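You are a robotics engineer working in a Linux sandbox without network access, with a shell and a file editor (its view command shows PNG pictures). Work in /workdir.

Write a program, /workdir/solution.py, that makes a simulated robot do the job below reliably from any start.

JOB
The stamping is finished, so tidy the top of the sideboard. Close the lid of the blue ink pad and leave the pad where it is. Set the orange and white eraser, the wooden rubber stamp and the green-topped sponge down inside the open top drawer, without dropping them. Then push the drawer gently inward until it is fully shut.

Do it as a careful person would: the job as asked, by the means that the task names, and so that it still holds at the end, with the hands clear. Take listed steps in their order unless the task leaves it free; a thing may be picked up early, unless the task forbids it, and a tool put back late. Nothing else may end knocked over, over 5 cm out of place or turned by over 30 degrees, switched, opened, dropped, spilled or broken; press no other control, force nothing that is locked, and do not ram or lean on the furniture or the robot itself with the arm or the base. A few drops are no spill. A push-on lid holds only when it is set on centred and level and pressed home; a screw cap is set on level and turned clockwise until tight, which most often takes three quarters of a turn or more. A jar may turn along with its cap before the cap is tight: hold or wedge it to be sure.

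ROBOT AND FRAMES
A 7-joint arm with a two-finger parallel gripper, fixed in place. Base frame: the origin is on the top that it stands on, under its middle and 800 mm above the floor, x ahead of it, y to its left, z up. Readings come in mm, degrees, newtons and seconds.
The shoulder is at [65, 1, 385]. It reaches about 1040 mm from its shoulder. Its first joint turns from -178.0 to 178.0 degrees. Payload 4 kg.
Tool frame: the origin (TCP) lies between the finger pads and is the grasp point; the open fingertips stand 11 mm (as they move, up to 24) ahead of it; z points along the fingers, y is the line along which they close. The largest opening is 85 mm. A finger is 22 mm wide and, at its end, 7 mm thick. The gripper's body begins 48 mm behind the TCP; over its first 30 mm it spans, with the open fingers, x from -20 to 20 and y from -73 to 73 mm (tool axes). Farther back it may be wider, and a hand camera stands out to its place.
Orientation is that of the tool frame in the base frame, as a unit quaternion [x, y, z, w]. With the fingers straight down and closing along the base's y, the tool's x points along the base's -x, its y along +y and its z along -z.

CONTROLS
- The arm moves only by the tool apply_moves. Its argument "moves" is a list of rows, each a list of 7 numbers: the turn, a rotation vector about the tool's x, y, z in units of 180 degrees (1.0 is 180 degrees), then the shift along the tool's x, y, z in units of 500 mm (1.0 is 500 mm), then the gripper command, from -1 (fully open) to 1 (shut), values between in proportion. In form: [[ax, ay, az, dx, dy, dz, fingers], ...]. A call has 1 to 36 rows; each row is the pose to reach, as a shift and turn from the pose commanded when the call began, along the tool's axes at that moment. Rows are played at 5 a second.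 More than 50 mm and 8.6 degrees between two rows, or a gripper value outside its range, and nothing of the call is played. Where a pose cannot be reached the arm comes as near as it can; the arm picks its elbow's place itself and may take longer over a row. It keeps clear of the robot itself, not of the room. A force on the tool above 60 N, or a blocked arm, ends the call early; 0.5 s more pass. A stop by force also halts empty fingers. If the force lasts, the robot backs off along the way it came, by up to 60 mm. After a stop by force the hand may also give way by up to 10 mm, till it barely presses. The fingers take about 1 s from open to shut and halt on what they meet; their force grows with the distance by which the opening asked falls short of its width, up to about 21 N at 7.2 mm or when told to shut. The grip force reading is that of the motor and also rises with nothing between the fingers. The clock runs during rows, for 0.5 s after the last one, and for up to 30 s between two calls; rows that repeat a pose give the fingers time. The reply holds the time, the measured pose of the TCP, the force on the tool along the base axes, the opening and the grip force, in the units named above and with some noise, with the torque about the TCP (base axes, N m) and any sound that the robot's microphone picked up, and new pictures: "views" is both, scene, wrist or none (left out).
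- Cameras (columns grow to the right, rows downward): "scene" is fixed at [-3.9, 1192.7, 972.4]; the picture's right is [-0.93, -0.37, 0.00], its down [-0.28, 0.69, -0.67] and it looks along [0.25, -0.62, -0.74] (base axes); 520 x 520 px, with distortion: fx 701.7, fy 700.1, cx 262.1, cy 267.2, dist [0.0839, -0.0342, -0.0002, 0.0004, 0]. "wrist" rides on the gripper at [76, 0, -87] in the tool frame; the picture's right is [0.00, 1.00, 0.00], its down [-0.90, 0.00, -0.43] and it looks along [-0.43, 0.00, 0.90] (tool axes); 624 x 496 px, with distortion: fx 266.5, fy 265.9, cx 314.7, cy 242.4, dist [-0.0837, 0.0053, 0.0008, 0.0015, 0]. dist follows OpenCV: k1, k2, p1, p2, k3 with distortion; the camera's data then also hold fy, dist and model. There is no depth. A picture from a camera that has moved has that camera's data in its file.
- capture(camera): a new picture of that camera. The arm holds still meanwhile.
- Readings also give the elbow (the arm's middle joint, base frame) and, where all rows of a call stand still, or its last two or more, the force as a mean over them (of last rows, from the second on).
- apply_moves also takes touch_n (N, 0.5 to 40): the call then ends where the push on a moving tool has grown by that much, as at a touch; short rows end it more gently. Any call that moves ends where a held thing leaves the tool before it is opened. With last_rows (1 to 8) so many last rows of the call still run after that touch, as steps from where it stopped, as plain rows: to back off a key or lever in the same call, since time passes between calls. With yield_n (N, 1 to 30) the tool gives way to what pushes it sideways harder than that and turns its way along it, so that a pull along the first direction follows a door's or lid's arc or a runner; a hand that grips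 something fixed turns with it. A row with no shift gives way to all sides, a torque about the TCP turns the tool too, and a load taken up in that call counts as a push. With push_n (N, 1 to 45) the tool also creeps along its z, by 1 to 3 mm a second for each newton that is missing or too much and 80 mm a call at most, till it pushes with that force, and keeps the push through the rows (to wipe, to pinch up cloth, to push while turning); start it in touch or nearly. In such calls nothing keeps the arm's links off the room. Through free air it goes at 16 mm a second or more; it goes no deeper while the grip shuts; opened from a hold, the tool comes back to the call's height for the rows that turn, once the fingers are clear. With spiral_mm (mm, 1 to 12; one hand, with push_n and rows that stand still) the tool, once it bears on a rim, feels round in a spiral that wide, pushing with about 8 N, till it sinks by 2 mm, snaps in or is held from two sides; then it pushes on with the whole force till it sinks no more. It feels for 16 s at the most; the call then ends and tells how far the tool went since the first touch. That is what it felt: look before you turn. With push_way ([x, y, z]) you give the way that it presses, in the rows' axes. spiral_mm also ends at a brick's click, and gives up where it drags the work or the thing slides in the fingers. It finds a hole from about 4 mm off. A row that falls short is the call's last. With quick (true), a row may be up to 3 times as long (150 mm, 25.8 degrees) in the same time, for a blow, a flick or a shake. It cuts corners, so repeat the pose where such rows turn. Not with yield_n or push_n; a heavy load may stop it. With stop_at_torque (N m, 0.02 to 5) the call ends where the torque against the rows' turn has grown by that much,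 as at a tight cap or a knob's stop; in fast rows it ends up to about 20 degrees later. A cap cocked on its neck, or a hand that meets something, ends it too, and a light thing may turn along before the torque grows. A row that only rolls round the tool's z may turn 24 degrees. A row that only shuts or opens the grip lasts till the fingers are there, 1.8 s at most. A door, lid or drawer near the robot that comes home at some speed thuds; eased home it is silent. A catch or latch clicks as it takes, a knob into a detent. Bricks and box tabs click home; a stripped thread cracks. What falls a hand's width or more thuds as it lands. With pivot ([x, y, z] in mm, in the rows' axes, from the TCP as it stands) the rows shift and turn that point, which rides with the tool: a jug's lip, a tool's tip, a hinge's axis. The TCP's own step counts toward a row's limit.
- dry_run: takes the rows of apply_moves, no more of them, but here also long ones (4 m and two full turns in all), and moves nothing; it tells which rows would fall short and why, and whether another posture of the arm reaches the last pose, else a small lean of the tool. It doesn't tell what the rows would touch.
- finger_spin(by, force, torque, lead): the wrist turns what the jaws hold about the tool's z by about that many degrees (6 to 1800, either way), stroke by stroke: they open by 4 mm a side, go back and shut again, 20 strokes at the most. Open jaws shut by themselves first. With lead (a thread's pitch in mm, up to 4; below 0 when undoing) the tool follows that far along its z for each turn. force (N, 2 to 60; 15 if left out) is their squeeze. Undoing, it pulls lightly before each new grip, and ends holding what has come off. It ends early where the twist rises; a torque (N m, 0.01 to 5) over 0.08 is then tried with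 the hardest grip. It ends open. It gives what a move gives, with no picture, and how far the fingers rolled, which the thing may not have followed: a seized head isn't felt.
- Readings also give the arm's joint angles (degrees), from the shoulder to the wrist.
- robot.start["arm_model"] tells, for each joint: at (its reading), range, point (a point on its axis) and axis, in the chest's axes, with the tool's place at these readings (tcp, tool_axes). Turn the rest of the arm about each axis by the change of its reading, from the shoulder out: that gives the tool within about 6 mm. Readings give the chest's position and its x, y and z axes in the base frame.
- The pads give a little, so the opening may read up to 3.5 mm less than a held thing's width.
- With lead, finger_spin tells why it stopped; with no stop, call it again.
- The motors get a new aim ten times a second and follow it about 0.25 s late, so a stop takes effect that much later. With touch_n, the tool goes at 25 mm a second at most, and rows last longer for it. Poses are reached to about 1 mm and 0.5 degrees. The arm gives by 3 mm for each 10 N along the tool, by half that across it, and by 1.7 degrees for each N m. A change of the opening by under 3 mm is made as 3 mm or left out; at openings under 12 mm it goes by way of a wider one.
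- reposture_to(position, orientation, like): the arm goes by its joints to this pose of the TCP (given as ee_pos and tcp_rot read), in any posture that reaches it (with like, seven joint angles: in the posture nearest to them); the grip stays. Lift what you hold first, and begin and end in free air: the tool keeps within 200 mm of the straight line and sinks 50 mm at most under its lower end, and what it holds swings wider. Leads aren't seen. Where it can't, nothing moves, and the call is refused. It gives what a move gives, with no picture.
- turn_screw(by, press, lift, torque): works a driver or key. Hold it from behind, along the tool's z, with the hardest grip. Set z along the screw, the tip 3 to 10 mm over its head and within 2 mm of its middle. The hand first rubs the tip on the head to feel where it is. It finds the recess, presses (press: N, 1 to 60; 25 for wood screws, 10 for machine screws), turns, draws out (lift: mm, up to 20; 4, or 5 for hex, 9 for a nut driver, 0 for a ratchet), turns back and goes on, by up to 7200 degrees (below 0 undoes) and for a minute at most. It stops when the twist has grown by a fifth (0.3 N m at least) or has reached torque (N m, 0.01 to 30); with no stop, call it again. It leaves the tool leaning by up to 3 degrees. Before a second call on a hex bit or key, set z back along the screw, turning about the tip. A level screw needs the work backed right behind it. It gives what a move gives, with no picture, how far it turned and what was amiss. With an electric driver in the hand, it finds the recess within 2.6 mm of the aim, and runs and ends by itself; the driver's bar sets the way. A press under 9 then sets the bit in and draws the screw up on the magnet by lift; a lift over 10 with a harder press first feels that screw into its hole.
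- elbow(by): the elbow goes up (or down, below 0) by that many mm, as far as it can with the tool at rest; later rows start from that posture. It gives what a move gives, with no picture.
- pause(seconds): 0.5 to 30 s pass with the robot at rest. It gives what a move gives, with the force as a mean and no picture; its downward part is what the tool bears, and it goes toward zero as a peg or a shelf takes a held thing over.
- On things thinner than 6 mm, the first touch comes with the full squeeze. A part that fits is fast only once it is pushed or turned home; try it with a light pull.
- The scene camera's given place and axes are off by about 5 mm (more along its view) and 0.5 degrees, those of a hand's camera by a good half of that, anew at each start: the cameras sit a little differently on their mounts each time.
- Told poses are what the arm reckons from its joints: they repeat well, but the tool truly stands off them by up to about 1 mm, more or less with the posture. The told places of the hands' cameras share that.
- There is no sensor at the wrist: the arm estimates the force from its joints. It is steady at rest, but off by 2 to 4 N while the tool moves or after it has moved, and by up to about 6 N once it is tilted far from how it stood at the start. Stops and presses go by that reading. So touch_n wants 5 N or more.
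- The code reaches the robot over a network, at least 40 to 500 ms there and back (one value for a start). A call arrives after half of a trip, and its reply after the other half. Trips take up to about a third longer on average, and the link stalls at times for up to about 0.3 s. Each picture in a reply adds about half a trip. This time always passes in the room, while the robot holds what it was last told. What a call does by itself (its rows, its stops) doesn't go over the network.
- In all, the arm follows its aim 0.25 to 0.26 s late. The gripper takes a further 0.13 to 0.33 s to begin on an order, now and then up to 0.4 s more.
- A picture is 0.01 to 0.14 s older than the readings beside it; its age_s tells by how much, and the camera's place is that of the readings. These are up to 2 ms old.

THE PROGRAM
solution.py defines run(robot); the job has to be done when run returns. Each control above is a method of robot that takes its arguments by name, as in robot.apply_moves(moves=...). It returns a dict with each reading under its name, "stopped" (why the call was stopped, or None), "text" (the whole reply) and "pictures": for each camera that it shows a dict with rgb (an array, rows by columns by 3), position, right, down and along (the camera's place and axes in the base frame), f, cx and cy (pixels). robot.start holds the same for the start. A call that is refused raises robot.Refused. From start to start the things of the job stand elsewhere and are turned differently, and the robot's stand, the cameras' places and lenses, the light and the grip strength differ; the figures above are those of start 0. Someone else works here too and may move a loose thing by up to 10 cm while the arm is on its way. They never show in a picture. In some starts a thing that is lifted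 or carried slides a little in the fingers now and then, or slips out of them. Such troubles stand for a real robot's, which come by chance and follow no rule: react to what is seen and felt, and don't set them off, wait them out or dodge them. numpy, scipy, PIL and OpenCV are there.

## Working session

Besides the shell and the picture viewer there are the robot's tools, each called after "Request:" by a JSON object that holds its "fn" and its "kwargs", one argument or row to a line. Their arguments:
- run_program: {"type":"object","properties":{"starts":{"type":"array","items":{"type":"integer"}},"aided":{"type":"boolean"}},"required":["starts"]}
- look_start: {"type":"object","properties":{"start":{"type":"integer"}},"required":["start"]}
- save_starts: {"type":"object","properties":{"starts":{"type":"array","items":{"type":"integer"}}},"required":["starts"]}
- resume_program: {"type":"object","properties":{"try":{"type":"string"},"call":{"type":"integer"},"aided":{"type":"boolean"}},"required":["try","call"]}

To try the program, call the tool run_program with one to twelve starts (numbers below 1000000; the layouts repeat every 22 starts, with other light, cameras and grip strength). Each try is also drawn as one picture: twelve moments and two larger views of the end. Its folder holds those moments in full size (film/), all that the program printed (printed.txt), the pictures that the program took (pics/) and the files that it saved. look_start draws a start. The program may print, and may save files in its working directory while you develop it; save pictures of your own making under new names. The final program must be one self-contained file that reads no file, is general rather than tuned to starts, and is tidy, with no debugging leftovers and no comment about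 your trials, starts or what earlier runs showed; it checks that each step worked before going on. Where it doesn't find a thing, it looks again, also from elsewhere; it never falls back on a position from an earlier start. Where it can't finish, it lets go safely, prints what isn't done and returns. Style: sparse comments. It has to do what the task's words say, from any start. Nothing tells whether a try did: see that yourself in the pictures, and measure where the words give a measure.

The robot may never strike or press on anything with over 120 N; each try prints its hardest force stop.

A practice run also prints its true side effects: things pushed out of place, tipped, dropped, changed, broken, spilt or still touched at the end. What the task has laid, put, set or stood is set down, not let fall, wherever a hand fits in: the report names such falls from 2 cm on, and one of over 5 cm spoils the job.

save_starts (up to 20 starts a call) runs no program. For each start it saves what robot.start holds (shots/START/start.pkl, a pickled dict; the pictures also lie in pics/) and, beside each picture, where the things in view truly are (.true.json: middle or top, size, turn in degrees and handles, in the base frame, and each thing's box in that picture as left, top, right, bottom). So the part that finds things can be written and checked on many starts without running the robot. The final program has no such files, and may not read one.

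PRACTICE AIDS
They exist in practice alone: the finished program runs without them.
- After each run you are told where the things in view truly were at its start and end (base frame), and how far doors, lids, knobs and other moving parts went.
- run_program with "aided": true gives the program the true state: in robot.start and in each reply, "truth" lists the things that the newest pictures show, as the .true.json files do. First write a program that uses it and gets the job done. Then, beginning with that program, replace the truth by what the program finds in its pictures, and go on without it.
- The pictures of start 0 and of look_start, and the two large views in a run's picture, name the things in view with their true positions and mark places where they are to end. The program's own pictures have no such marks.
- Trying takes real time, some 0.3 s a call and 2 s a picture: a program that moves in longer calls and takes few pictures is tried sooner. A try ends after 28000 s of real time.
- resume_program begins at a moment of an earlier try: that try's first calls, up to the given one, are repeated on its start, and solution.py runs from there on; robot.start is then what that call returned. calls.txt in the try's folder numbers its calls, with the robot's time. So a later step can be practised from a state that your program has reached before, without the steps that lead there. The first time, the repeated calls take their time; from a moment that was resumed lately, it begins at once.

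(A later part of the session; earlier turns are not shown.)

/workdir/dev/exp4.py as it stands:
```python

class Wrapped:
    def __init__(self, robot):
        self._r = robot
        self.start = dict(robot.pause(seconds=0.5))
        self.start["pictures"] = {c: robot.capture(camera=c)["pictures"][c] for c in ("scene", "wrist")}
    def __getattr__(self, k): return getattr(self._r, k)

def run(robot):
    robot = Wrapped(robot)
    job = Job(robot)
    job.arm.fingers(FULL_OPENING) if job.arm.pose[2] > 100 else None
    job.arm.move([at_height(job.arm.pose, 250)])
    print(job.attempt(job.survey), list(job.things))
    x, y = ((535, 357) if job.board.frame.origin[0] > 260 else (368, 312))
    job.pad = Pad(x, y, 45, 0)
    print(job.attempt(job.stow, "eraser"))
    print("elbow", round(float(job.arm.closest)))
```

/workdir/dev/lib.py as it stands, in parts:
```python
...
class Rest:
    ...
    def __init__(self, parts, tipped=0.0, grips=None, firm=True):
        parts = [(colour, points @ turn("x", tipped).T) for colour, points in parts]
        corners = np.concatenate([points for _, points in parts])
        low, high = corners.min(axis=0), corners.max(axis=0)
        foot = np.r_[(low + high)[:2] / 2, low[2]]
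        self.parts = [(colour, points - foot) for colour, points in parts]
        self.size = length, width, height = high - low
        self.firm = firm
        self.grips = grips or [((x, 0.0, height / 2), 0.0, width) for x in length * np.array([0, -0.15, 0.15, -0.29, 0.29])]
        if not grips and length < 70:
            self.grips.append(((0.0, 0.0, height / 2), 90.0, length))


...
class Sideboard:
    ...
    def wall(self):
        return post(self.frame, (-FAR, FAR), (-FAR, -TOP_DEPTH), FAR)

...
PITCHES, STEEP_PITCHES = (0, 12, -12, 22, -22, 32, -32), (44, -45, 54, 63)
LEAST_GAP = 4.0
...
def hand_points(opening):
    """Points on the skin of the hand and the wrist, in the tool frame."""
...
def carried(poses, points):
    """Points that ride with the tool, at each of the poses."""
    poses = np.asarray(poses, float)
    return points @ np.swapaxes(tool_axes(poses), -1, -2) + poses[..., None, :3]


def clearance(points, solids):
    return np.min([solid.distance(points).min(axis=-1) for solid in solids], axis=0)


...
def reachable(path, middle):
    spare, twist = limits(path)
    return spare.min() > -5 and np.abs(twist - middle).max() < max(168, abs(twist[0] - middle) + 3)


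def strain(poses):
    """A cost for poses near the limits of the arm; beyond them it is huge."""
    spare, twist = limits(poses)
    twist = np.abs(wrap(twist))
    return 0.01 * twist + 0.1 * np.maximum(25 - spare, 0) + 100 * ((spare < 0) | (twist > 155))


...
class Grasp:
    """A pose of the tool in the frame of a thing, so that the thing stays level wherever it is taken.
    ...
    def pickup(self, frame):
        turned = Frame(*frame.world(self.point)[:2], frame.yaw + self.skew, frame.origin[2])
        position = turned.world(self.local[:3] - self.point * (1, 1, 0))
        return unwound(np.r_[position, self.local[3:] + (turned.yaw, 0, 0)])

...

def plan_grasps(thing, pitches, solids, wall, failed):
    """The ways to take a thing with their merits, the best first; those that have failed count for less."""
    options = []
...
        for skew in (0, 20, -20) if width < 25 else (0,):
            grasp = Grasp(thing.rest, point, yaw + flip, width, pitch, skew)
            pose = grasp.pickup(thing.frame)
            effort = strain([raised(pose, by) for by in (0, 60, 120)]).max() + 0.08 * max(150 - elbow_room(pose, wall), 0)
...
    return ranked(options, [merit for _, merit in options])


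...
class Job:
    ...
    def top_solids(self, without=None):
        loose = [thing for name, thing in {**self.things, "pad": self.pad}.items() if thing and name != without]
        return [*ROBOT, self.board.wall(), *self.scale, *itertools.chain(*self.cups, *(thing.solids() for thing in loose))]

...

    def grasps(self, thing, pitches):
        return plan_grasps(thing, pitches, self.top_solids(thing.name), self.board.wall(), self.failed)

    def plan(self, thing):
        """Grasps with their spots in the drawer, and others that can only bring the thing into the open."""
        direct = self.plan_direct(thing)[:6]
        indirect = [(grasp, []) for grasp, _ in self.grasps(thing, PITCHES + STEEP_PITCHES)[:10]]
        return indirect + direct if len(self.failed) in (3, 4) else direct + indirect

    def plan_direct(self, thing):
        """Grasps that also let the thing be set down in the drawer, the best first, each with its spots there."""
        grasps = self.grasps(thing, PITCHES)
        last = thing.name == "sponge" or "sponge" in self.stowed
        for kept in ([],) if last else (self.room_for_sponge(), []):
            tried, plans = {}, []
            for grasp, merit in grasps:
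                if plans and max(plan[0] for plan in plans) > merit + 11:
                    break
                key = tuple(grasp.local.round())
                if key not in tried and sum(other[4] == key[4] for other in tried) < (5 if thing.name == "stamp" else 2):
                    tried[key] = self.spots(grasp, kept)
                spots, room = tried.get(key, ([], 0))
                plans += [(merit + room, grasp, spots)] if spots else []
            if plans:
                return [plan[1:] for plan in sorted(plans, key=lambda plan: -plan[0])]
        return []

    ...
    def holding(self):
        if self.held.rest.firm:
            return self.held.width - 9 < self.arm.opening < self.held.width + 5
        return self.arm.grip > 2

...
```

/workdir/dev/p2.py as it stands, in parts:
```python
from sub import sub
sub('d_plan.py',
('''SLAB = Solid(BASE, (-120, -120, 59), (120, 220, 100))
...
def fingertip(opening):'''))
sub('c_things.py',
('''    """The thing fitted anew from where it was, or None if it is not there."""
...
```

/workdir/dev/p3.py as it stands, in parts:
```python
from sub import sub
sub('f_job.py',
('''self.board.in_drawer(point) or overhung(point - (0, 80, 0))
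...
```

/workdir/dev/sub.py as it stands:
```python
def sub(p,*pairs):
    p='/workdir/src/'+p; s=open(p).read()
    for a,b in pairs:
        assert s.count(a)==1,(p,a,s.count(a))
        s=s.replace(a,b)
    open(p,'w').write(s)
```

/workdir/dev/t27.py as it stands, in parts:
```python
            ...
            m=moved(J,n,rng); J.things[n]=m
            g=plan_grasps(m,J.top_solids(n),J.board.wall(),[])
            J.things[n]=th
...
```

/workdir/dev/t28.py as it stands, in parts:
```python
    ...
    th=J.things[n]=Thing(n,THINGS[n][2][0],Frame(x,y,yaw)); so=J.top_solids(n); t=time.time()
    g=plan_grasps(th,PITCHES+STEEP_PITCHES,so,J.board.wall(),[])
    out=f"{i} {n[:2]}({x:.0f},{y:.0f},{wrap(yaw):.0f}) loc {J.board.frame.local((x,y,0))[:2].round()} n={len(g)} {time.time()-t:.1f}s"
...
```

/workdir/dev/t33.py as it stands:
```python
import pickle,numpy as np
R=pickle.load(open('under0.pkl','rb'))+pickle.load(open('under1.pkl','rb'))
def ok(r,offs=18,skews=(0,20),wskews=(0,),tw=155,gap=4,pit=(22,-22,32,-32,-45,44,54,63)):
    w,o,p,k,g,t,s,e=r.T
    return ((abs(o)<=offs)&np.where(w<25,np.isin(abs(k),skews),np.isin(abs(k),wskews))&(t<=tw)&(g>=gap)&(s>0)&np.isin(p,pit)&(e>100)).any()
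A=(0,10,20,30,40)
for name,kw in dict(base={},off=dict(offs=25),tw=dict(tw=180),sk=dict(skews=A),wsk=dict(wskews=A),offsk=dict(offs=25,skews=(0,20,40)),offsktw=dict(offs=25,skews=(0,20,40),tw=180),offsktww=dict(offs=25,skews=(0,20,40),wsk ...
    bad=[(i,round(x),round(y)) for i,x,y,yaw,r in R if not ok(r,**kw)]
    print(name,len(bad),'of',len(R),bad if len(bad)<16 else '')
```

```bash
cd /workdir/dev; cat >> t33.py <<'E'
print()
for name,kw in dict(a=dict(offs=25,skews=(0,20,40),tw=180,pit=(22,-22,32,-32,-45,44,52,58,63)),b=dict(offs=25,skews=(0,20,40),tw=180,pit=(22,-22,32,-32,-45,44,54,59,63)),c=dict(offs=25,skews=(0,20,40),tw=180,gap=3),d=dict(offs=25,skews=(0,20,40),tw=180,gap=3,pit=(22,-22,32,-32,-45,44,54,59,63)),e=dict(offs=25,skews=A,tw=180,pit=(22,-22,32,-32,-45,44,54,59,63)),f=dict(offs=25,skews=A,tw=180,gap=3,pit=(22,-22,32,-32,-45,44,54,59,63))).items():
    bad=[(i,round(x),round(y)) for i,x,y,yaw,r in R if not ok(r,**kw)]
    print(name,len(bad),'of',len(R),bad if len(bad)<16 else '')
np.set_printoptions(suppress=True,linewidth=150)
for i,x,y,yaw,r in R:
    if (x,y) in ((93,150),(54,189)): print(i); print(r[np.argsort(-r[:,4])[:12]].round(1))
E
python3 t33.py | tail -34
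```

```text
all2 5 of 90 [(18, 106, -75), (14, 23, 180), (14, -5, 158), (14, 36, 163), (18, 107, -63)]

a 11 of 90 [(8, 74, 167), (16, 135, -3), (18, 106, -75), (8, 93, 150), (8, 73, 167), (14, 23, 180), (14, -5, 158), (14, 53, 163), (14, 36, 163), (14, 14, 185), (18, 107, -63)]
b 11 of 90 [(8, 74, 167), (16, 135, -3), (18, 106, -75), (8, 93, 150), (8, 73, 167), (14, 23, 180), (14, -5, 158), (14, 53, 163), (14, 36, 163), (14, 14, 185), (18, 107, -63)]
c 8 of 90 [(18, 106, -75), (8, 93, 150), (14, 23, 180), (14, -5, 158), (14, 53, 163), (14, 36, 163), (14, 14, 185), (18, 107, -63)]
d 8 of 90 [(18, 106, -75), (8, 93, 150), (14, 23, 180), (14, -5, 158), (14, 53, 163), (14, 36, 163), (14, 14, 185), (18, 107, -63)]
e 10 of 90 [(8, 74, 167), (16, 135, -3), (18, 106, -75), (8, 73, 167), (14, 23, 180), (14, -5, 158), (14, 53, 163), (14, 36, 163), (14, 14, 185), (18, 107, -63)]
f 7 of 90 [(18, 106, -75), (14, 23, 180), (14, -5, 158), (14, 53, 163), (14, 36, 163), (14, 14, 185), (18, 107, -63)]
8
[[ 22.  -25.   54.  -10.   12.2 118.6 119.6 189.9]
 [ 22.  -18.   54.  -10.    9.5 116.8 112.9 185.4]
 [ 22.  -25.  -45.  -10.    8.7  61.9  85.4 157.6]
 [ 22.  -25.   44.  -10.    8.2 118.   81.5 154.2]
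 [ 22.   -9.   59.  -10.    8.1 114.5 122.9 199.8]
 [ 22.  -18.   59.  -10.    4.8 117.  131.5 205.5]
 [ 22.    0.   63.  -10.    4.7 112.  129.2 211.7]
 [ 22.   -9.   54.  -10.    4.1 114.2 104.3 179.4]
 [ 22.    0.   59.  -10.    4.  111.8 114.4 194. ]
 [ 22.  -25.   63.   30.    3.8 156.4 208.1 664.9]
 [ 22.  -18.  -45.  -10.    3.7  63.8  78.7 152.6]
 [ 22.  -18.   44.  -10.    3.2 116.1  74.9 149.2]]
14
[[  22.    25.    63.    30.     9.5  161.4  185.3  939. ]
 [  22.    25.    63.    40.     8.8  170.7  180.3 1035.8]
 [  22.    25.    59.    30.     7.3  161.4  203.4  900.2]
 [  22.    18.    63.    30.     6.8  160.   190.3  934. ]
 [  22.    25.    59.    40.     6.7  170.7  198.4  993.5]
 [  22.    18.    63.    40.     6.5  169.3  184.8 1031.4]
 [  22.    25.    63.    20.     5.5  152.1  193.5  831.4]
 [  22.    25.    54.    40.     4.5  170.7  220.2  938.1]
 [  62.     0.    63.   -40.     4.5  174.5  196.4 1096.5]
 [  22.     9.    63.    40.     4.5  167.4  190.6 1025.8]
 [  62.     0.    63.   -30.     4.1  176.1  196.1 1165.7]
 [  22.    25.    54.    30.     3.9  161.3  215.   849.6]]
```

```bash
cd /workdir/dev; cat > p4.py <<'E'
from sub import sub
sub('c_things.py',
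('''        self.grips = grips or [((x, 0.0, height / 2), 0.0, width) for x in length * np.array([0, -0.15, 0.15, -0.29, 0.29])]
''','''        self.grips = grips or [((x, 0.0, height / 2), 0.0, width) for x in length * np.array([0, -0.15, 0.15, -0.29, 0.29])]
        self.end_grips = [] if grips else [((x * length, 0.0, height / 2), 0.0, width) for x in (-0.4, 0.4)]
'''))
sub('d_plan.py',
('''    return spare.min() > -5 and np.abs(twist - middle).max() < max(168, abs(twist[0] - middle) + 3)
''','''    twist = np.abs(twist - middle)
    return spare.min() > -5 and twist.max() < max(168, twist[0] + 3, twist[-1] + 3)
'''),
('''    return 0.01 * twist + 0.1 * np.maximum(25 - spare, 0) + 100 * ((spare < 0) | (twist > 155))
''','''    return 0.01 * twist + 0.6 * np.maximum(twist - 152, 0) + 0.1 * np.maximum(25 - spare, 0) + 100 * (spare < 0)
'''),
('''def plan_grasps(thing, pitches, solids, wall, failed):
    """The ways to take a thing with their merits, the best first; those that have failed count for less."""
    options = []
    for (point, yaw, width), flip, pitch in itertools.product(thing.rest.grips, (0, 180), pitches):
        for skew in (0, 20, -20) if width < 25 else (0,):
            grasp = Grasp(thing.rest, point, yaw + flip, width, pitch, skew)
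            pose = grasp.pickup(thing.frame)
''','''def all_grasps(rest, awkward):
    """Awkward grasps are good enough to bring a thing into the open, but not to stow it."""
    grips, pitches, skews = rest.grips, PITCHES, (0, 20, -20)
    if awkward:
        grips, pitches, skews = grips + rest.end_grips, pitches + STEEP_PITCHES, range(-40, 41, 10)
    for (point, yaw, width), flip, pitch in itertools.product(grips, (0, 180), pitches):
        for skew in skews if width < 25 else (0,):
            yield Grasp(rest, point, yaw + flip, width, pitch, skew)


def plan_grasps(thing, grasps, solids, wall, failed):
    """The grasps that there is room for with their merits, the best first; kinds that have failed count for less."""
    options = []
    for grasp in grasps:
        pose = grasp.pickup(thing.frame)
        if clearance(carried(pose, hand_points(grasp.opening)), solids) >= LEAST_GAP:
'''))
sub('f_job.py',
('''    def grasps(self, thing, pitches):
        return plan_grasps(thing, pitches, self.top_solids(thing.name), self.board.wall(), self.failed)
''','''    def grasps(self, thing, awkward=False):
        solids = self.top_solids(thing.name)
        return plan_grasps(thing, all_grasps(thing.rest, awkward), solids, self.board.wall(), self.failed)
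'''),
('''        """Grasps with their spots in the drawer, and others that can only bring the thing into the open."""
        direct = self.plan_direct(thing)[:6]
        indirect = [(grasp, []) for grasp, _ in self.grasps(thing, PITCHES + STEEP_PITCHES)[:10]]
        return indirect + direct if len(self.failed) in (3, 4) else direct + indirect
''','''        """Grasps with their spots in the drawer; if there are none, or they keep failing, grasps without any."""
        direct = len(self.failed) not in (3, 5) and self.plan_direct(thing)[:6]
        return direct or [(grasp, []) for grasp, _ in self.grasps(thing, awkward=True)[:16]]
'''),
('''self.grasps(thing, PITCHES)''','''self.grasps(thing)'''),
('''            return self.held.width - 9 < self.arm.opening < self.held.width + 5
''','''            return -9 < self.arm.opening - self.held.width < (5 if self.targets else 25)
'''))
E
python3 p4.py; cd ..; ./build.sh lib; sed -i 's/g=plan_grasps(th,PITCHES+STEEP_PITCHES,so/g=plan_grasps(th,all_grasps(th.rest,True),so/' dev/t28.py; sed -i 's/plan_grasps(m,J.top/plan_grasps(m,all_grasps(m.rest,False),J.top/' dev/t27.py; cat dev/lib.py dev/exp4.py > solution.py; sed -n '/^def plan_grasps/,/^def plan_spots/p' dev/lib.py
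```

```text
def plan_grasps(thing, grasps, solids, wall, failed):
    """The grasps that there is room for with their merits, the best first; kinds that have failed count for less."""
    options = []
    for grasp in grasps:
        pose = grasp.pickup(thing.frame)
        if clearance(carried(pose, hand_points(grasp.opening)), solids) >= LEAST_GAP:
            effort = strain([raised(pose, by) for by in (0, 60, 120)]).max() + 0.08 * max(150 - elbow_room(pose, wall), 0)
            options.append((grasp, comfort(grasp.gap(thing, solids), 14) - grasp.cost - effort - 5 * failed.count(grasp.kind)))
    return ranked(options, [merit for _, merit in options])


def plan_spots(grasp, frame, area, solids, kept=(), shunned=()):
```

Request:
{"fn": "resume_program", "kwargs": {
  "try": "024_start118",
  "call": 66
}}

```text
start 118: the program ran to its end; ended at 1345 s after 912 calls; force stops 0; side effects: none; picture: runs/028_start118/film.png
truly, at the start (base frame, mm): ink pad lid middle [573.0, 318.0, 40.0], turned to 110.2 degrees (shut 0.0, open 180.0); eraser middle [151.0, 189.0, 6.0], turned -168.0 degrees; top sideboard drawer inside top [285.0, 493.0, -224.0], turned -135.0 degrees; rubber stamp middle [511.0, 480.0, 39.0], turned 16.0 degrees; sponge middle [338.0, 240.0, 16.0]; top sideboard drawer middle [244.0, 534.0, -170.0], slid to 220.0 (shut 0.0, open 308.0)
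truly, at the end (base frame, mm): ink pad lid middle [535.0, 357.0, 13.0], turned to -0.0 degrees (shut 0.0, open 180.0); eraser middle [93.0, 150.0, 6.0], turned -166.0 degrees; top sideboard drawer inside top [285.0, 493.0, -224.0], turned -135.0 degrees; rubber stamp middle [511.0, 480.0, 39.0], turned 16.0 degrees; sponge middle [338.0, 240.0, 16.0]; top sideboard drawer middle [244.0, 534.0, -170.0], slid to 220.0 (shut 0.0, open 308.0); mug middle [443.0, 123.0, 48.0], turned -165.0 degrees; tumbler middle [549.0, 215.0, 46.0], turned -135.0 degrees; ink pad middle [535.0, 357.0, 6.0], turned 135.0 degrees
truly, parts that move: ink pad lid turns from 0 (shut) to 180 (open) degrees: 110.2 at the start, -0 to 110.2 on the way, -0 at the end; top sideboard drawer slides from 0 (shut) to 308 (open) mm: 220 at the start, 220 to 220 on the way, 220 at the end; letter scale tare button slides from 0 (shut) to 2 (open) mm: -0 at the start, -0 to -0 on the way, -0 at the end
None ['eraser', 'stamp', 'sponge']
eraser not there
SETBACK stow eraser the elbow is too near the wall [206. 173. 150. 170.  44.   0.] 85.0
SETBACK stow eraser the elbow is too near the wall [206. 166. 151. 178.  50.  -0.] 85.0
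SETBACK stow eraser the elbow is too near the wall [206. 164. 150. 180.  51.  -0.] 85.0
eraser q 0.59 0.77 [-3.   0.5] p 54.0 sk -10 w 22 (array([ 95., 151.,   0.]), 194, array([207., 162.,  25., 184.,  54.,   0.]))
SETBACK stow eraser the elbow is too near the wall [205. 158.  76. 182.  54.   0.] 47.2
eraser q 0.86 0.77 [-1.2 -0.2] p 44.0 sk -10 w 22 (array([ 93., 151.,   0.]), 193, array([210., 162.,  27., 183.,  44.,   0.]))
SETBACK stow eraser the elbow is too near the wall [209. 161.  27. 183.  44.   0.] 47.2
SETBACK stow eraser the elbow is too near the wall [205. 174. 150. 171.  45.  -0.] 85.0
SETBACK stow eraser the elbow is too near the wall [206. 175. 150. 170.  44.  -0.] 85.0
the elbow is too near the wall
elbow 56
```

Request:
{"fn": "resume_program", "kwargs": {
  "try": "024_start124",
  "call": 126
}}

```text
start 124: the program ran to its end; ended at 451 s after 194 calls; force stops 0; side effects: none; picture: runs/029_start124/film.png
truly, at the start (base frame, mm): ink pad lid middle [407.0, 274.0, 40.0], turned to 110.2 degrees (shut 0.0, open 180.0); eraser middle [13.0, 245.0, 6.0], turned 37.0 degrees; top sideboard drawer inside top [214.0, 493.0, -224.0], turned -135.0 degrees; rubber stamp middle [282.0, 388.0, 39.0], turned -147.0 degrees; sponge middle [233.0, 228.0, 16.0]; top sideboard drawer middle [173.0, 534.0, -170.0], slid to 220.0 (shut 0.0, open 308.0); tumbler middle [383.0, 170.0, 46.0], turned -135.0 degrees; mug middle [277.0, 79.0, 48.0], turned -165.0 degrees; ink pad middle [368.0, 312.0, 6.0], turned 135.0 degrees
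truly, at the end (base frame, mm): ink pad lid middle [368.0, 312.0, 13.0], turned to -0.0 degrees (shut 0.0, open 180.0); eraser middle [96.0, 273.0, 6.0], turned 49.0 degrees; top sideboard drawer inside top [214.0, 493.0, -224.0], turned -135.0 degrees; rubber stamp middle [282.0, 388.0, 39.0], turned -147.0 degrees; sponge middle [233.0, 228.0, 16.0]; top sideboard drawer middle [173.0, 534.0, -170.0], slid to 220.0 (shut 0.0, open 308.0); ink pad middle [368.0, 312.0, 6.0], turned 135.0 degrees; mug middle [277.0, 79.0, 48.0], turned -165.0 degrees; tumbler middle [383.0, 170.0, 46.0], turned -135.0 degrees; marker pen cap middle [92.0, 467.0, -216.0], turned -50.0 degrees; marker pen middle [131.0, 500.0, -216.0], turned -50.0 degrees; ruler middle [290.0, 417.0, -223.0], turned -135.0 degrees; index card middle [276.0, 559.0, -223.0], turned 135.0 degrees
truly, parts that move: ink pad lid turns from 0 (shut) to 180 (open) degrees: 110.2 at the start, -0 to 110.2 on the way, -0 at the end; top sideboard drawer slides from 0 (shut) to 308 (open) mm: 220 at the start, 220 to 220 on the way, 220 at the end; letter scale tare button slides from 0 (shut) to 2 (open) mm: -0 at the start, -0 to -0 on the way, -0 at the end; desk lamp switch slides from 0 (shut) to 2 (open) mm: -0 at the start, -0 to -0 on the way, -0 at the end; right sideboard door turns from 0 (shut) to 108 (open) degrees: 0 at the start, 0 to 0 on the way, 0 at the end
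None ['stamp', 'sponge']
eraser q 0.81 0.88 [0.5 2.2] p 63.0 sk 30 w 22 (array([ 54., 188.,   0.]), 34, array([126., 306.,  23., 244.,  63.,   0.]))
eraser grip 23.6 40.8
SETBACK stow eraser no clear way was found [121. 311.  69. 246.  63.  -0.] 23.2
SETBACK stow eraser no clear way was found [121. 311.  68. 246.  63.  -0.] 23.2
SETBACK stow eraser no clear way was found [121. 311.  68. 246.  63.  -0.] 23.2
SETBACK stow eraser no clear way was found [121. 311.  68. 246.  63.  -0.] 23.2
SETBACK stow eraser no clear way was found [121. 311.  68. 246.  63.  -0.] 23.2
SETBACK stow eraser no clear way was found [121. 311.  68. 246.  63.  -0.] 23.2
SETBACK stow eraser no clear way was found [121. 311.  68. 246.  63.  -0.] 23.2
no clear way was found
elbow 79
```

```bash
cd /workdir; grep -n -E "DRY|w (5|6|7)[0-9] " runs/028_start118/trace.txt | cut -c1-170 | head -60; echo; tail -45 runs/029_start124/trace.txt | cut -c1-260
```

```text
81:258.9 [206, 173, 150, 170, 44, 0] q [12, 47, -12, 118, -17, 54, 161] w 75 f [-2.7, 2.3, -0.1] o 85.0 0.0  None
82:260.0 [206, 173, 150, 170, 44, 0] q [12, 47, -12, 118, -17, 54, 161] w 75 f [-2.5, 2.3, 0] o 85.0 0.0  None
83:261.3 [206, 173, 150, 170, 44, 0] q [12, 47, -12, 118, -17, 54, 161] w 75 f [-2.6, 2.2, -0.1] o 85.0 0.0  None
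84:262.5 [206, 173, 150, 170, 44, 0] q [12, 47, -12, 118, -17, 54, 161] w 75 f [-2.6, 2.2, -0.1] o 85.0 0.1  None
85:263.8 [206, 173, 150, 170, 44, 0] q [12, 47, -12, 118, -17, 54, 161] w 75 f [-2.5, 2.4, -0.2] o 85.0 0.1  None
86:265.4 [206, 173, 150, 170, 44, 0] q [11, 48, -14, 118, -16, 54, 160] w 71 f [-1.6, 3.5, 0.1] o 85.0 0.0  None
96:276.3 [211, 174, 150, 165, 40, 0] q [10, 44, -13, 122, -19, 49, 160] w 75 f [-1.9, 1.5, -0.9] o 85.0 0.1  None
97:277.4 [211, 174, 150, 165, 40, 0] q [10, 44, -13, 122, -19, 49, 160] w 76 f [-2, 1.5, -0.8] o 85.0 0.1  None
98:278.4 [212, 175, 150, 164, 39, 0] q [9, 44, -14, 123, -18, 48, 158] w 71 f [-1.7, 2.2, 0.2] o 85.0 0.0  None
218:441.9 [206, 180, 150, 165, 40, -0] q [10, 44, -15, 123, -18, 48, 158] w 74 f [-1.2, 1.3, 1.8] o 85.0 0.1  None
230:455.0 [206, 173, 150, 172, 45, -0] q [12, 48, -13, 118, -16, 55, 161] w 70 f [-0.8, 1.6, 0.8] o 85.0 0.0  None
241:467.3 [206, 165, 151, 178, 50, -0] q [14, 52, -11, 113, -13, 63, 164] w 73 f [-1.5, 1.5, 1.9] o 85.0 0.1  None
242:468.4 [206, 166, 151, 178, 50, -0] q [14, 52, -11, 113, -13, 63, 164] w 73 f [-1.6, 1.7, 1.9] o 85.0 0.1  None
243:469.7 [206, 166, 151, 178, 50, -0] q [14, 52, -11, 113, -13, 63, 164] w 73 f [-1.7, 1.6, 1.8] o 85.0 0.0  None
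244:470.8 [206, 166, 151, 178, 50, -0] q [14, 52, -11, 113, -13, 63, 164] w 73 f [-1.5, 1.6, 1.8] o 85.0 0.0  None
245:472.2 [206, 166, 151, 178, 50, -0] q [14, 52, -11, 113, -13, 63, 164] w 73 f [-1.6, 1.8, 2] o 85.0 0.1  None
246:473.7 [206, 166, 151, 178, 50, -0] q [14, 52, -11, 113, -13, 63, 164] w 73 f [-1.6, 1.7, 1.9] o 85.0 0.1  None
247:474.8 [206, 166, 151, 178, 50, -0] q [14, 52, -11, 113, -13, 63, 164] w 73 f [-1.7, 1.7, 1.9] o 85.0 0.1  None
248:475.9 [206, 173, 151, 178, 50, -0] q [14, 52, -13, 112, -13, 62, 162] w 70 f [-0.9, 0.7, 1.2] o 85.0 0.1  None
334:609.2 [206, 181, 150, 166, 40, -0] q [10, 45, -14, 122, -18, 48, 159] w 75 f [-0.1, 0.3, 0.4] o 85.0 0.1  None
346:622.4 [206, 174, 150, 172, 45, 0] q [13, 48, -13, 117, -15, 56, 161] w 75 f [-2.2, 3.5, 2.2] o 85.0 0.0  None
356:633.3 [206, 168, 150, 178, 50, 0] q [15, 52, -11, 112, -13, 63, 164] w 79 f [1.2, 1.1, 1.3] o 85.0 0.0  None
357:634.5 [206, 168, 150, 178, 50, 0] q [15, 52, -11, 113, -13, 63, 164] w 79 f [1.5, 1.1, 1.2] o 85.0 0.0  None
358:635.5 [206, 164, 150, 180, 51, -0] q [14, 53, -13, 112, -11, 64, 163] w 69 f [-0.9, 3.8, 2.8] o 85.0 0.0  None
359:637.1 [206, 164, 150, 180, 51, -0] q [14, 53, -13, 112, -11, 64, 163] w 69 f [-0.9, 3.8, 2.9] o 85.0 0.0  None
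360:638.4 [206, 164, 150, 180, 51, -0] q [14, 53, -13, 112, -11, 64, 163] w 69 f [-1, 4, 2.9] o 85.0 0.1  None
446:771.3 [206, 183, 149, 164, 39, 0] q [11, 44, -14, 123, -19, 47, 158] w 78 f [-1.2, 2.1, 1.1] o 85.0 0.1  None
457:783.4 [206, 176, 150, 171, 44, -0] q [13, 47, -12, 118, -17, 54, 162] w 78 f [0.5, 1, 1.7] o 85.0 0.1  None
458:784.5 [206, 176, 150, 171, 44, -0] q [13, 47, -12, 118, -17, 54, 162] w 78 f [0.5, 0.7, 1.4] o 85.0 0.1  None
459:785.5 [206, 175, 150, 172, 45, 0] q [12, 48, -14, 117, -15, 55, 160] w 71 f [-1.1, 2.3, 1.7] o 85.0 0.0  None
467:794.6 [207, 170, 150, 177, 48, -1] q [14, 51, -12, 114, -14, 61, 164] w 75 f [-1.3, 1.1, 1.4] o 85.0 0.0  None
468:795.7 [207, 170, 150, 177, 48, -0] q [14, 51, -12, 114, -14, 61, 164] w 75 f [-1.4, 1.1, 1.5] o 85.0 0.1  None
469:796.7 [206, 169, 150, 177, 49, 0] q [13, 51, -13, 113, -12, 62, 162] w 70 f [-1.8, 1.9, 1.9] o 85.0 0.0  None
477:805.6 [207, 164, 150, 182, 52, -1] q [16, 53, -11, 110, -12, 66, 165] w 78 f [-2.5, 1.7, 1.1] o 85.0 0.0  None
478:806.8 [207, 164, 151, 182, 52, -1] q [16, 53, -11, 110, -12, 66, 165] w 78 f [-2.7, 1.6, 1.2] o 85.0 0.0  None
479:807.8 [206, 162, 150, 183, 53, 1] q [15, 55, -13, 109, -10, 67, 163] w 71 f [-1.2, 2.5, 0.9] o 85.0 0.1  None
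484:816.2 [207, 162, 125, 185, 54, -0] q [17, 58, -10, 107, -10, 66, 166] w 76 f [0, 2.6, 1.7] o 47.2 0.0  None
485:817.3 [207, 162, 125, 185, 54, -0] q [17, 58, -10, 107, -10, 66, 166] w 77 f [-0.2, 2.6, 1.8] o 47.2 0.0  None
486:818.4 [206, 162, 101, 184, 54, -0] q [15, 62, -13, 106, -8, 63, 164] w 56 f [-0.6, 3.1, 0.9] o 47.2 0.1  None
488:821.0 [207, 161, 76, 184, 54, -0] q [19, 65, -7, 105, -12, 62, 170] w 76 f [-1.7, 2.4, 1.8] o 47.2 0.1  None
489:822.1 [207, 161, 76, 184, 54, -0] q [19, 65, -7, 105, -12, 62, 170] w 76 f [-1.6, 2.5, 1.8] o 47.2 0.0  None
490:823.6 [206, 158, 76, 182, 54, 0] q [17, 65, -8, 106, -11, 61, 168] w 65 f [-1.7, 1.9, 0.6] o 47.2 0.0  None
491:824.8 [205, 158, 76, 182, 54, 0] q [17, 65, -8, 106, -11, 61, 168] w 65 f [-1.7, 1.9, 0.9] o 47.2 0.0  None
492:826.1 [205, 158, 76, 182, 54, 0] q [17, 65, -8, 106, -11, 61, 168] w 65 f [-1.6, 1.8, 0.8] o 47.2 0.0  None
493:827.2 [205, 158, 76, 182, 54, 0] q [17, 65, -8, 106, -11, 61, 168] w 65 f [-1.7, 1.9, 0.7] o 47.2 0.1  None
494:828.3 [205, 158, 80, 182, 54, 0] q [16, 64, -10, 106, -10, 61, 166] w 59 f [-1.5, 1.9, 0.6] o 47.2 0.1  None
495:829.4 [205, 158, 79, 182, 54, 1] q [16, 65, -10, 106, -10, 61, 166] w 59 f [-1.4, 1.9, 0.6] o 47.2 0.0  None
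496:831.6 [205, 158, 79, 182, 54, 1] q [16, 65, -10, 106, -10, 61, 166] w 59 f [-1.5, 1.8, 0.6] o 85.0 0.0  None
497:833.1 [202, 160, 86, 183, 54, 0] q [16, 64, -12, 107, -8, 61, 165] w 57 f [-0.3, 2.7, 1.9] o 85.0 0.0  None
501:837.5 [205, 157, 101, 182, 54, 1] q [19, 61, -6, 108, -13, 64, 170] w 79 f [-0.6, 1.9, -0.6] o 85.0 0.1  None
502:838.6 [205, 158, 100, 182, 54, 1] q [19, 61, -6, 108, -13, 64, 170] w 78 f [-0.6, 2.1, -0.9] o 85.0 0.1  None
503:839.7 [205, 158, 108, 182, 54, 0] q [17, 60, -8, 108, -12, 64, 168] w 73 f [-1.5, 2.3, 0.8] o 85.0 0.2  None
504:840.8 [205, 159, 108, 182, 54, 1] q [18, 60, -8, 108, -12, 64, 168] w 74 f [-1.3, 1.6, 0.5] o 85.0 0.2  None
505:842.2 [205, 159, 108, 182, 54, 1] q [18, 60, -8, 108, -12, 64, 168] w 74 f [-1.3, 1.6, 0.7] o 85.0 0.1  None
506:843.6 [204, 159, 115, 182, 54, 1] q [16, 60, -10, 108, -11, 64, 166] w 69 f [-0.5, 1, 1.1] o 85.0 0.0  None
507:844.7 [205, 159, 114, 182, 54, 1] q [16, 60, -10, 108, -11, 64, 166] w 69 f [-0.6, 0.9, 1.2] o 85.0 0.0  None
508:846.1 [205, 159, 114, 182, 54, 1] q [16, 60, -10, 108, -11, 64, 166] w 69 f [-0.7, 1, 1.1] o 85.0 0.1  None
509:847.5 [205, 159, 151, 182, 54, 0] q [12, 55, -16, 109, -8, 67, 161] w 56 f [-1.7, 2.1, 0.3] o 85.0 0.1  None
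510:848.9 [205, 159, 150, 182, 54, 1] q [16, 54, -10, 109, -12, 68, 166] w 78 f [-2.2, 2.6, 1.2] o 85.0 0.0  None
511:849.9 [205, 159, 150, 182, 54, 0] q [16, 55, -11, 109, -11, 68, 165] w 75 f [-2.3, 1.8, 1] o 85.0 0.1  None

370.3 [290, 256, 231, 57, -20, -0] q [44, 33, -9, 102, 8, 66, 0] w 189 f [0.8, 0.6, 0.4] o 85.2 0.2  None
371.7 [208, 210, 231, 73, -32, 0] q [52, 33, -13, 110, 12, 71, 0] w 222 f [0.7, 0.7, 0.6] o 85.2 0.0  None
373.2 [208, 210, 130, 73, -32, 0] q [54, 46, -11, 113, 15, 55, -3] w 240 f [1.5, 2, -0.3] o 85.2 0.0  None
374.1 [208, 210, 130, 73, -32, 0] q [54, 46, -11, 113, 15, 55, -3] w 240 f [1.6, 2, -0.3] o 85.2 0.1  None
376.9 [208, 210, 130, 73, -32, 0] q [54, 46, -11, 113, 15, 55, -3] w 240 f [1.7, 1.9, -0.4] o 85.2 0.0  None
379.0 [193, 228, 150, 104, -15, 0] q [56, 33, -17, 128, 29, 37, 6] w 239 f [0.9, 0, -0.3] o 85.2 0.1  None
379.9 [193, 227, 150, 103, -15, 0] q [56, 33, -17, 128, 29, 37, 6] w 239 f [0.8, 0.2, -0.3] o 85.2 0.1  None
381.5 [179, 244, 150, 134, 2, -0] q [40, 30, -29, 138, 39, 19, 31] w 174 f [0.6, -0.5, -1.1] o 85.2 0.0  None
383.0 [179, 244, 150, 134, 2, -0] q [48, 28, -18, 138, 24, 16, 47] w 203 f [1.3, -0.9, 0.6] o 85.2 0.0  None
385.1 [166, 258, 151, 158, 16, 0] q [19, 38, -44, 134, 27, 23, 76] w 79 f [0, 0, 0.9] o 85.2 0.1  None
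387.4 [166, 258, 151, 158, 16, 0] q [34, 32, -21, 134, -12, 21, 116] w 154 f [0.5, 1.3, -0.6] o 85.2 0.1  None
388.4 [162, 264, 150, 171, 22, -0] q [28, 37, -27, 128, -8, 29, 126] w 121 f [-0.1, -1.2, 0.5] o 85.2 0.0  None
389.6 [161, 264, 150, 171, 22, -0] q [34, 35, -19, 129, -17, 30, 136] w 148 f [-0.3, -1.3, 0.3] o 85.2 0.2  None
390.6 [155, 271, 150, 183, 29, 0] q [34, 41, -21, 120, -12, 41, 141] w 140 f [0.2, 0.7, -1.4] o 85.2 0.2  None
391.8 [155, 271, 150, 183, 29, 0] q [40, 40, -12, 120, -20, 43, 150] w 171 f [-0.4, 0.1, -0.6] o 85.2 0.1  None
393.0 [146, 282, 150, 201, 39, 0] q [43, 48, -14, 107, -12, 60, 155] w 186 f [-1.8, 1.6, 0.1] o 85.2 0.0  None
394.3 [146, 282, 150, 201, 39, 0] q [52, 47, -1, 108, -21, 62, 164] w 230 f [-0.5, 0.4, 1.1] o 85.2 0.0  None
395.9 [132, 300, 151, 232, 56, -0] q [56, 64, -16, 82, -2, 89, 162] w 269 f [-0.8, 0, 0.5] o 85.2 0.0  None
397.0 [132, 300, 151, 232, 56, -0] q [60, 63, -9, 83, -6, 89, 167] w 294 f [-0.9, -0.2, -0.7] o 85.2 0.1  None
398.6 [125, 305, 150, 244, 63, 0] q [63, 70, -17, 73, 4, 100, 164] w 315 f [0.9, 0.7, -0.2] o 85.2 0.1  None
399.7 [125, 305, 150, 244, 63, -0] q [66, 69, -11, 73, -0, 100, 169] w 336 f [-1, -1.2, -1.2] o 85.2 0.2  None
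401.9 [125, 305, 150, 244, 63, -0] q [66, 69, -11, 73, -0, 100, 169] w 336 f [-0.9, -1.1, -1.2] o 54.4 0.1  None
403.9 [125, 306, 73, 244, 63, -0] q [61, 80, -21, 68, 8, 97, 162] w 310 f [0.1, 0.6, -0.1] o 54.4 0.0  None
405.4 [126, 306, 74, 244, 63, 0] q [70, 78, -2, 69, -5, 96, 175] w 370 f [0.5, -0.9, -0.5] o 54.4 0.0  None
413.4 [81, 220, 22, 246, 63, -0] q [59, 82, -24, 86, 13, 78, 158] w 297 f [-0.4, 1.8, -0.5] o 54.4 0.0  None
414.7 [81, 220, 22, 246, 63, -0] q [66, 80, -12, 87, 3, 77, 168] w 346 f [-0.1, -1.1, -0.2] o 54.4 0.1  None
415.5 [82, 219, 22, 246, 63, -0] q [66, 80, -13, 87, 4, 77, 167] w 343 f [0.2, -0.1, -0.5] o 54.4 0.0  None
416.6 [81, 219, 22, 246, 63, -0] q [69, 79, -8, 87, -0, 77, 171] w 362 f [-0.9, 0.8, 0.2] o 54.4 0.1  None
418.7 [82, 219, 23, 246, 63, -0] q [69, 79, -8, 87, -0, 77, 171] w 362 f [-0.7, 1.3, 1.4] o 23.6 40.8  None
422.9 [121, 311, 69, 246, 63, -0] q [62, 81, -22, 67, 10, 97, 162] w 318 f [-1, 1, -0.8] o 23.2 40.3  None
424.4 [121, 311, 69, 246, 63, -0] q [70, 79, -5, 67, -2, 97, 173] w 371 f [-0.1, 0.3, -0.5] o 23.2 40.7  None
426.2 [121, 311, 68, 246, 63, -0] q [70, 79, -5, 67, -2, 97, 173] w 371 f [-0.2, 0.3, -0.4] o 23.2 40.6  None
428.0 [121, 311, 68, 246, 63, -0] q [70, 79, -5, 67, -2, 97, 173] w 371 f [-0.3, 0.3, -0.4] o 23.2 40.3  None
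429.8 [121, 311, 68, 246, 63, -0] q [70, 79, -5, 67, -2, 97, 173] w 371 f [-0.3, 0.2, -0.5] o 23.2 40.9  None
431.7 [121, 311, 68, 246, 63, -0] q [70, 79, -5, 67, -2, 97, 173] w 371 f [-0.4, 0.2, -0.4] o 23.2 41.3  None
433.5 [121, 311, 68, 246, 63, -0] q [70, 79, -5, 67, -2, 97, 173] w 371 f [-0.1, 0.3, -0.5] o 23.2 41.2  None
435.3 [121, 311, 68, 246, 63, -0] q [70, 79, -5, 67, -2, 97, 173] w 371 f [-0.3, 0.2, -0.3] o 23.2 40.9  None
437.1 [121, 311, 68, 246, 63, -0] q [70, 79, -5, 67, -2, 97, 173] w 371 f [-0.3, 0.3, -0.5] o 23.2 41.2  None
438.9 [121, 311, 68, 246, 63, -0] q [70, 79, -5, 67, -2, 97, 173] w 371 f [-0.4, 0.3, -0.5] o 23.2 40.7  None
442.3 [121, 310, 23, 246, 63, -0] q [64, 86, -19, 63, 9, 96, 165] w 332 f [-0.2, -0.7, 0.1] o 23.2 41.1  stopped in row 14: the force on the tool changed by as much as was ask
444.1 [121, 310, 23, 246, 63, 1] q [64, 86, -18, 63, 9, 96, 164] w 333 f [0.3, 1.5, -0.2] o 37.6 0.1  None
446.3 [121, 311, 63, 246, 63, 1] q [63, 81, -20, 67, 8, 97, 163] w 326 f [0.7, 0.7, -0.8] o 37.6 0.1  None
447.4 [121, 310, 63, 246, 63, 1] q [67, 80, -13, 67, 3, 96, 168] w 348 f [-1.6, 1.2, -0.4] o 37.6 0.0  None
449.0 [121, 310, 110, 246, 63, 1] q [63, 76, -21, 70, 8, 99, 162] w 318 f [-0.2, -0.5, -1.4] o 37.6 0.1  None
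450.5 [121, 310, 110, 246, 63, 1] q [72, 73, -2, 71, -5, 98, 175] w 378 f [-1.8, 1.8, 0.9] o 37.6 0.0  None
```

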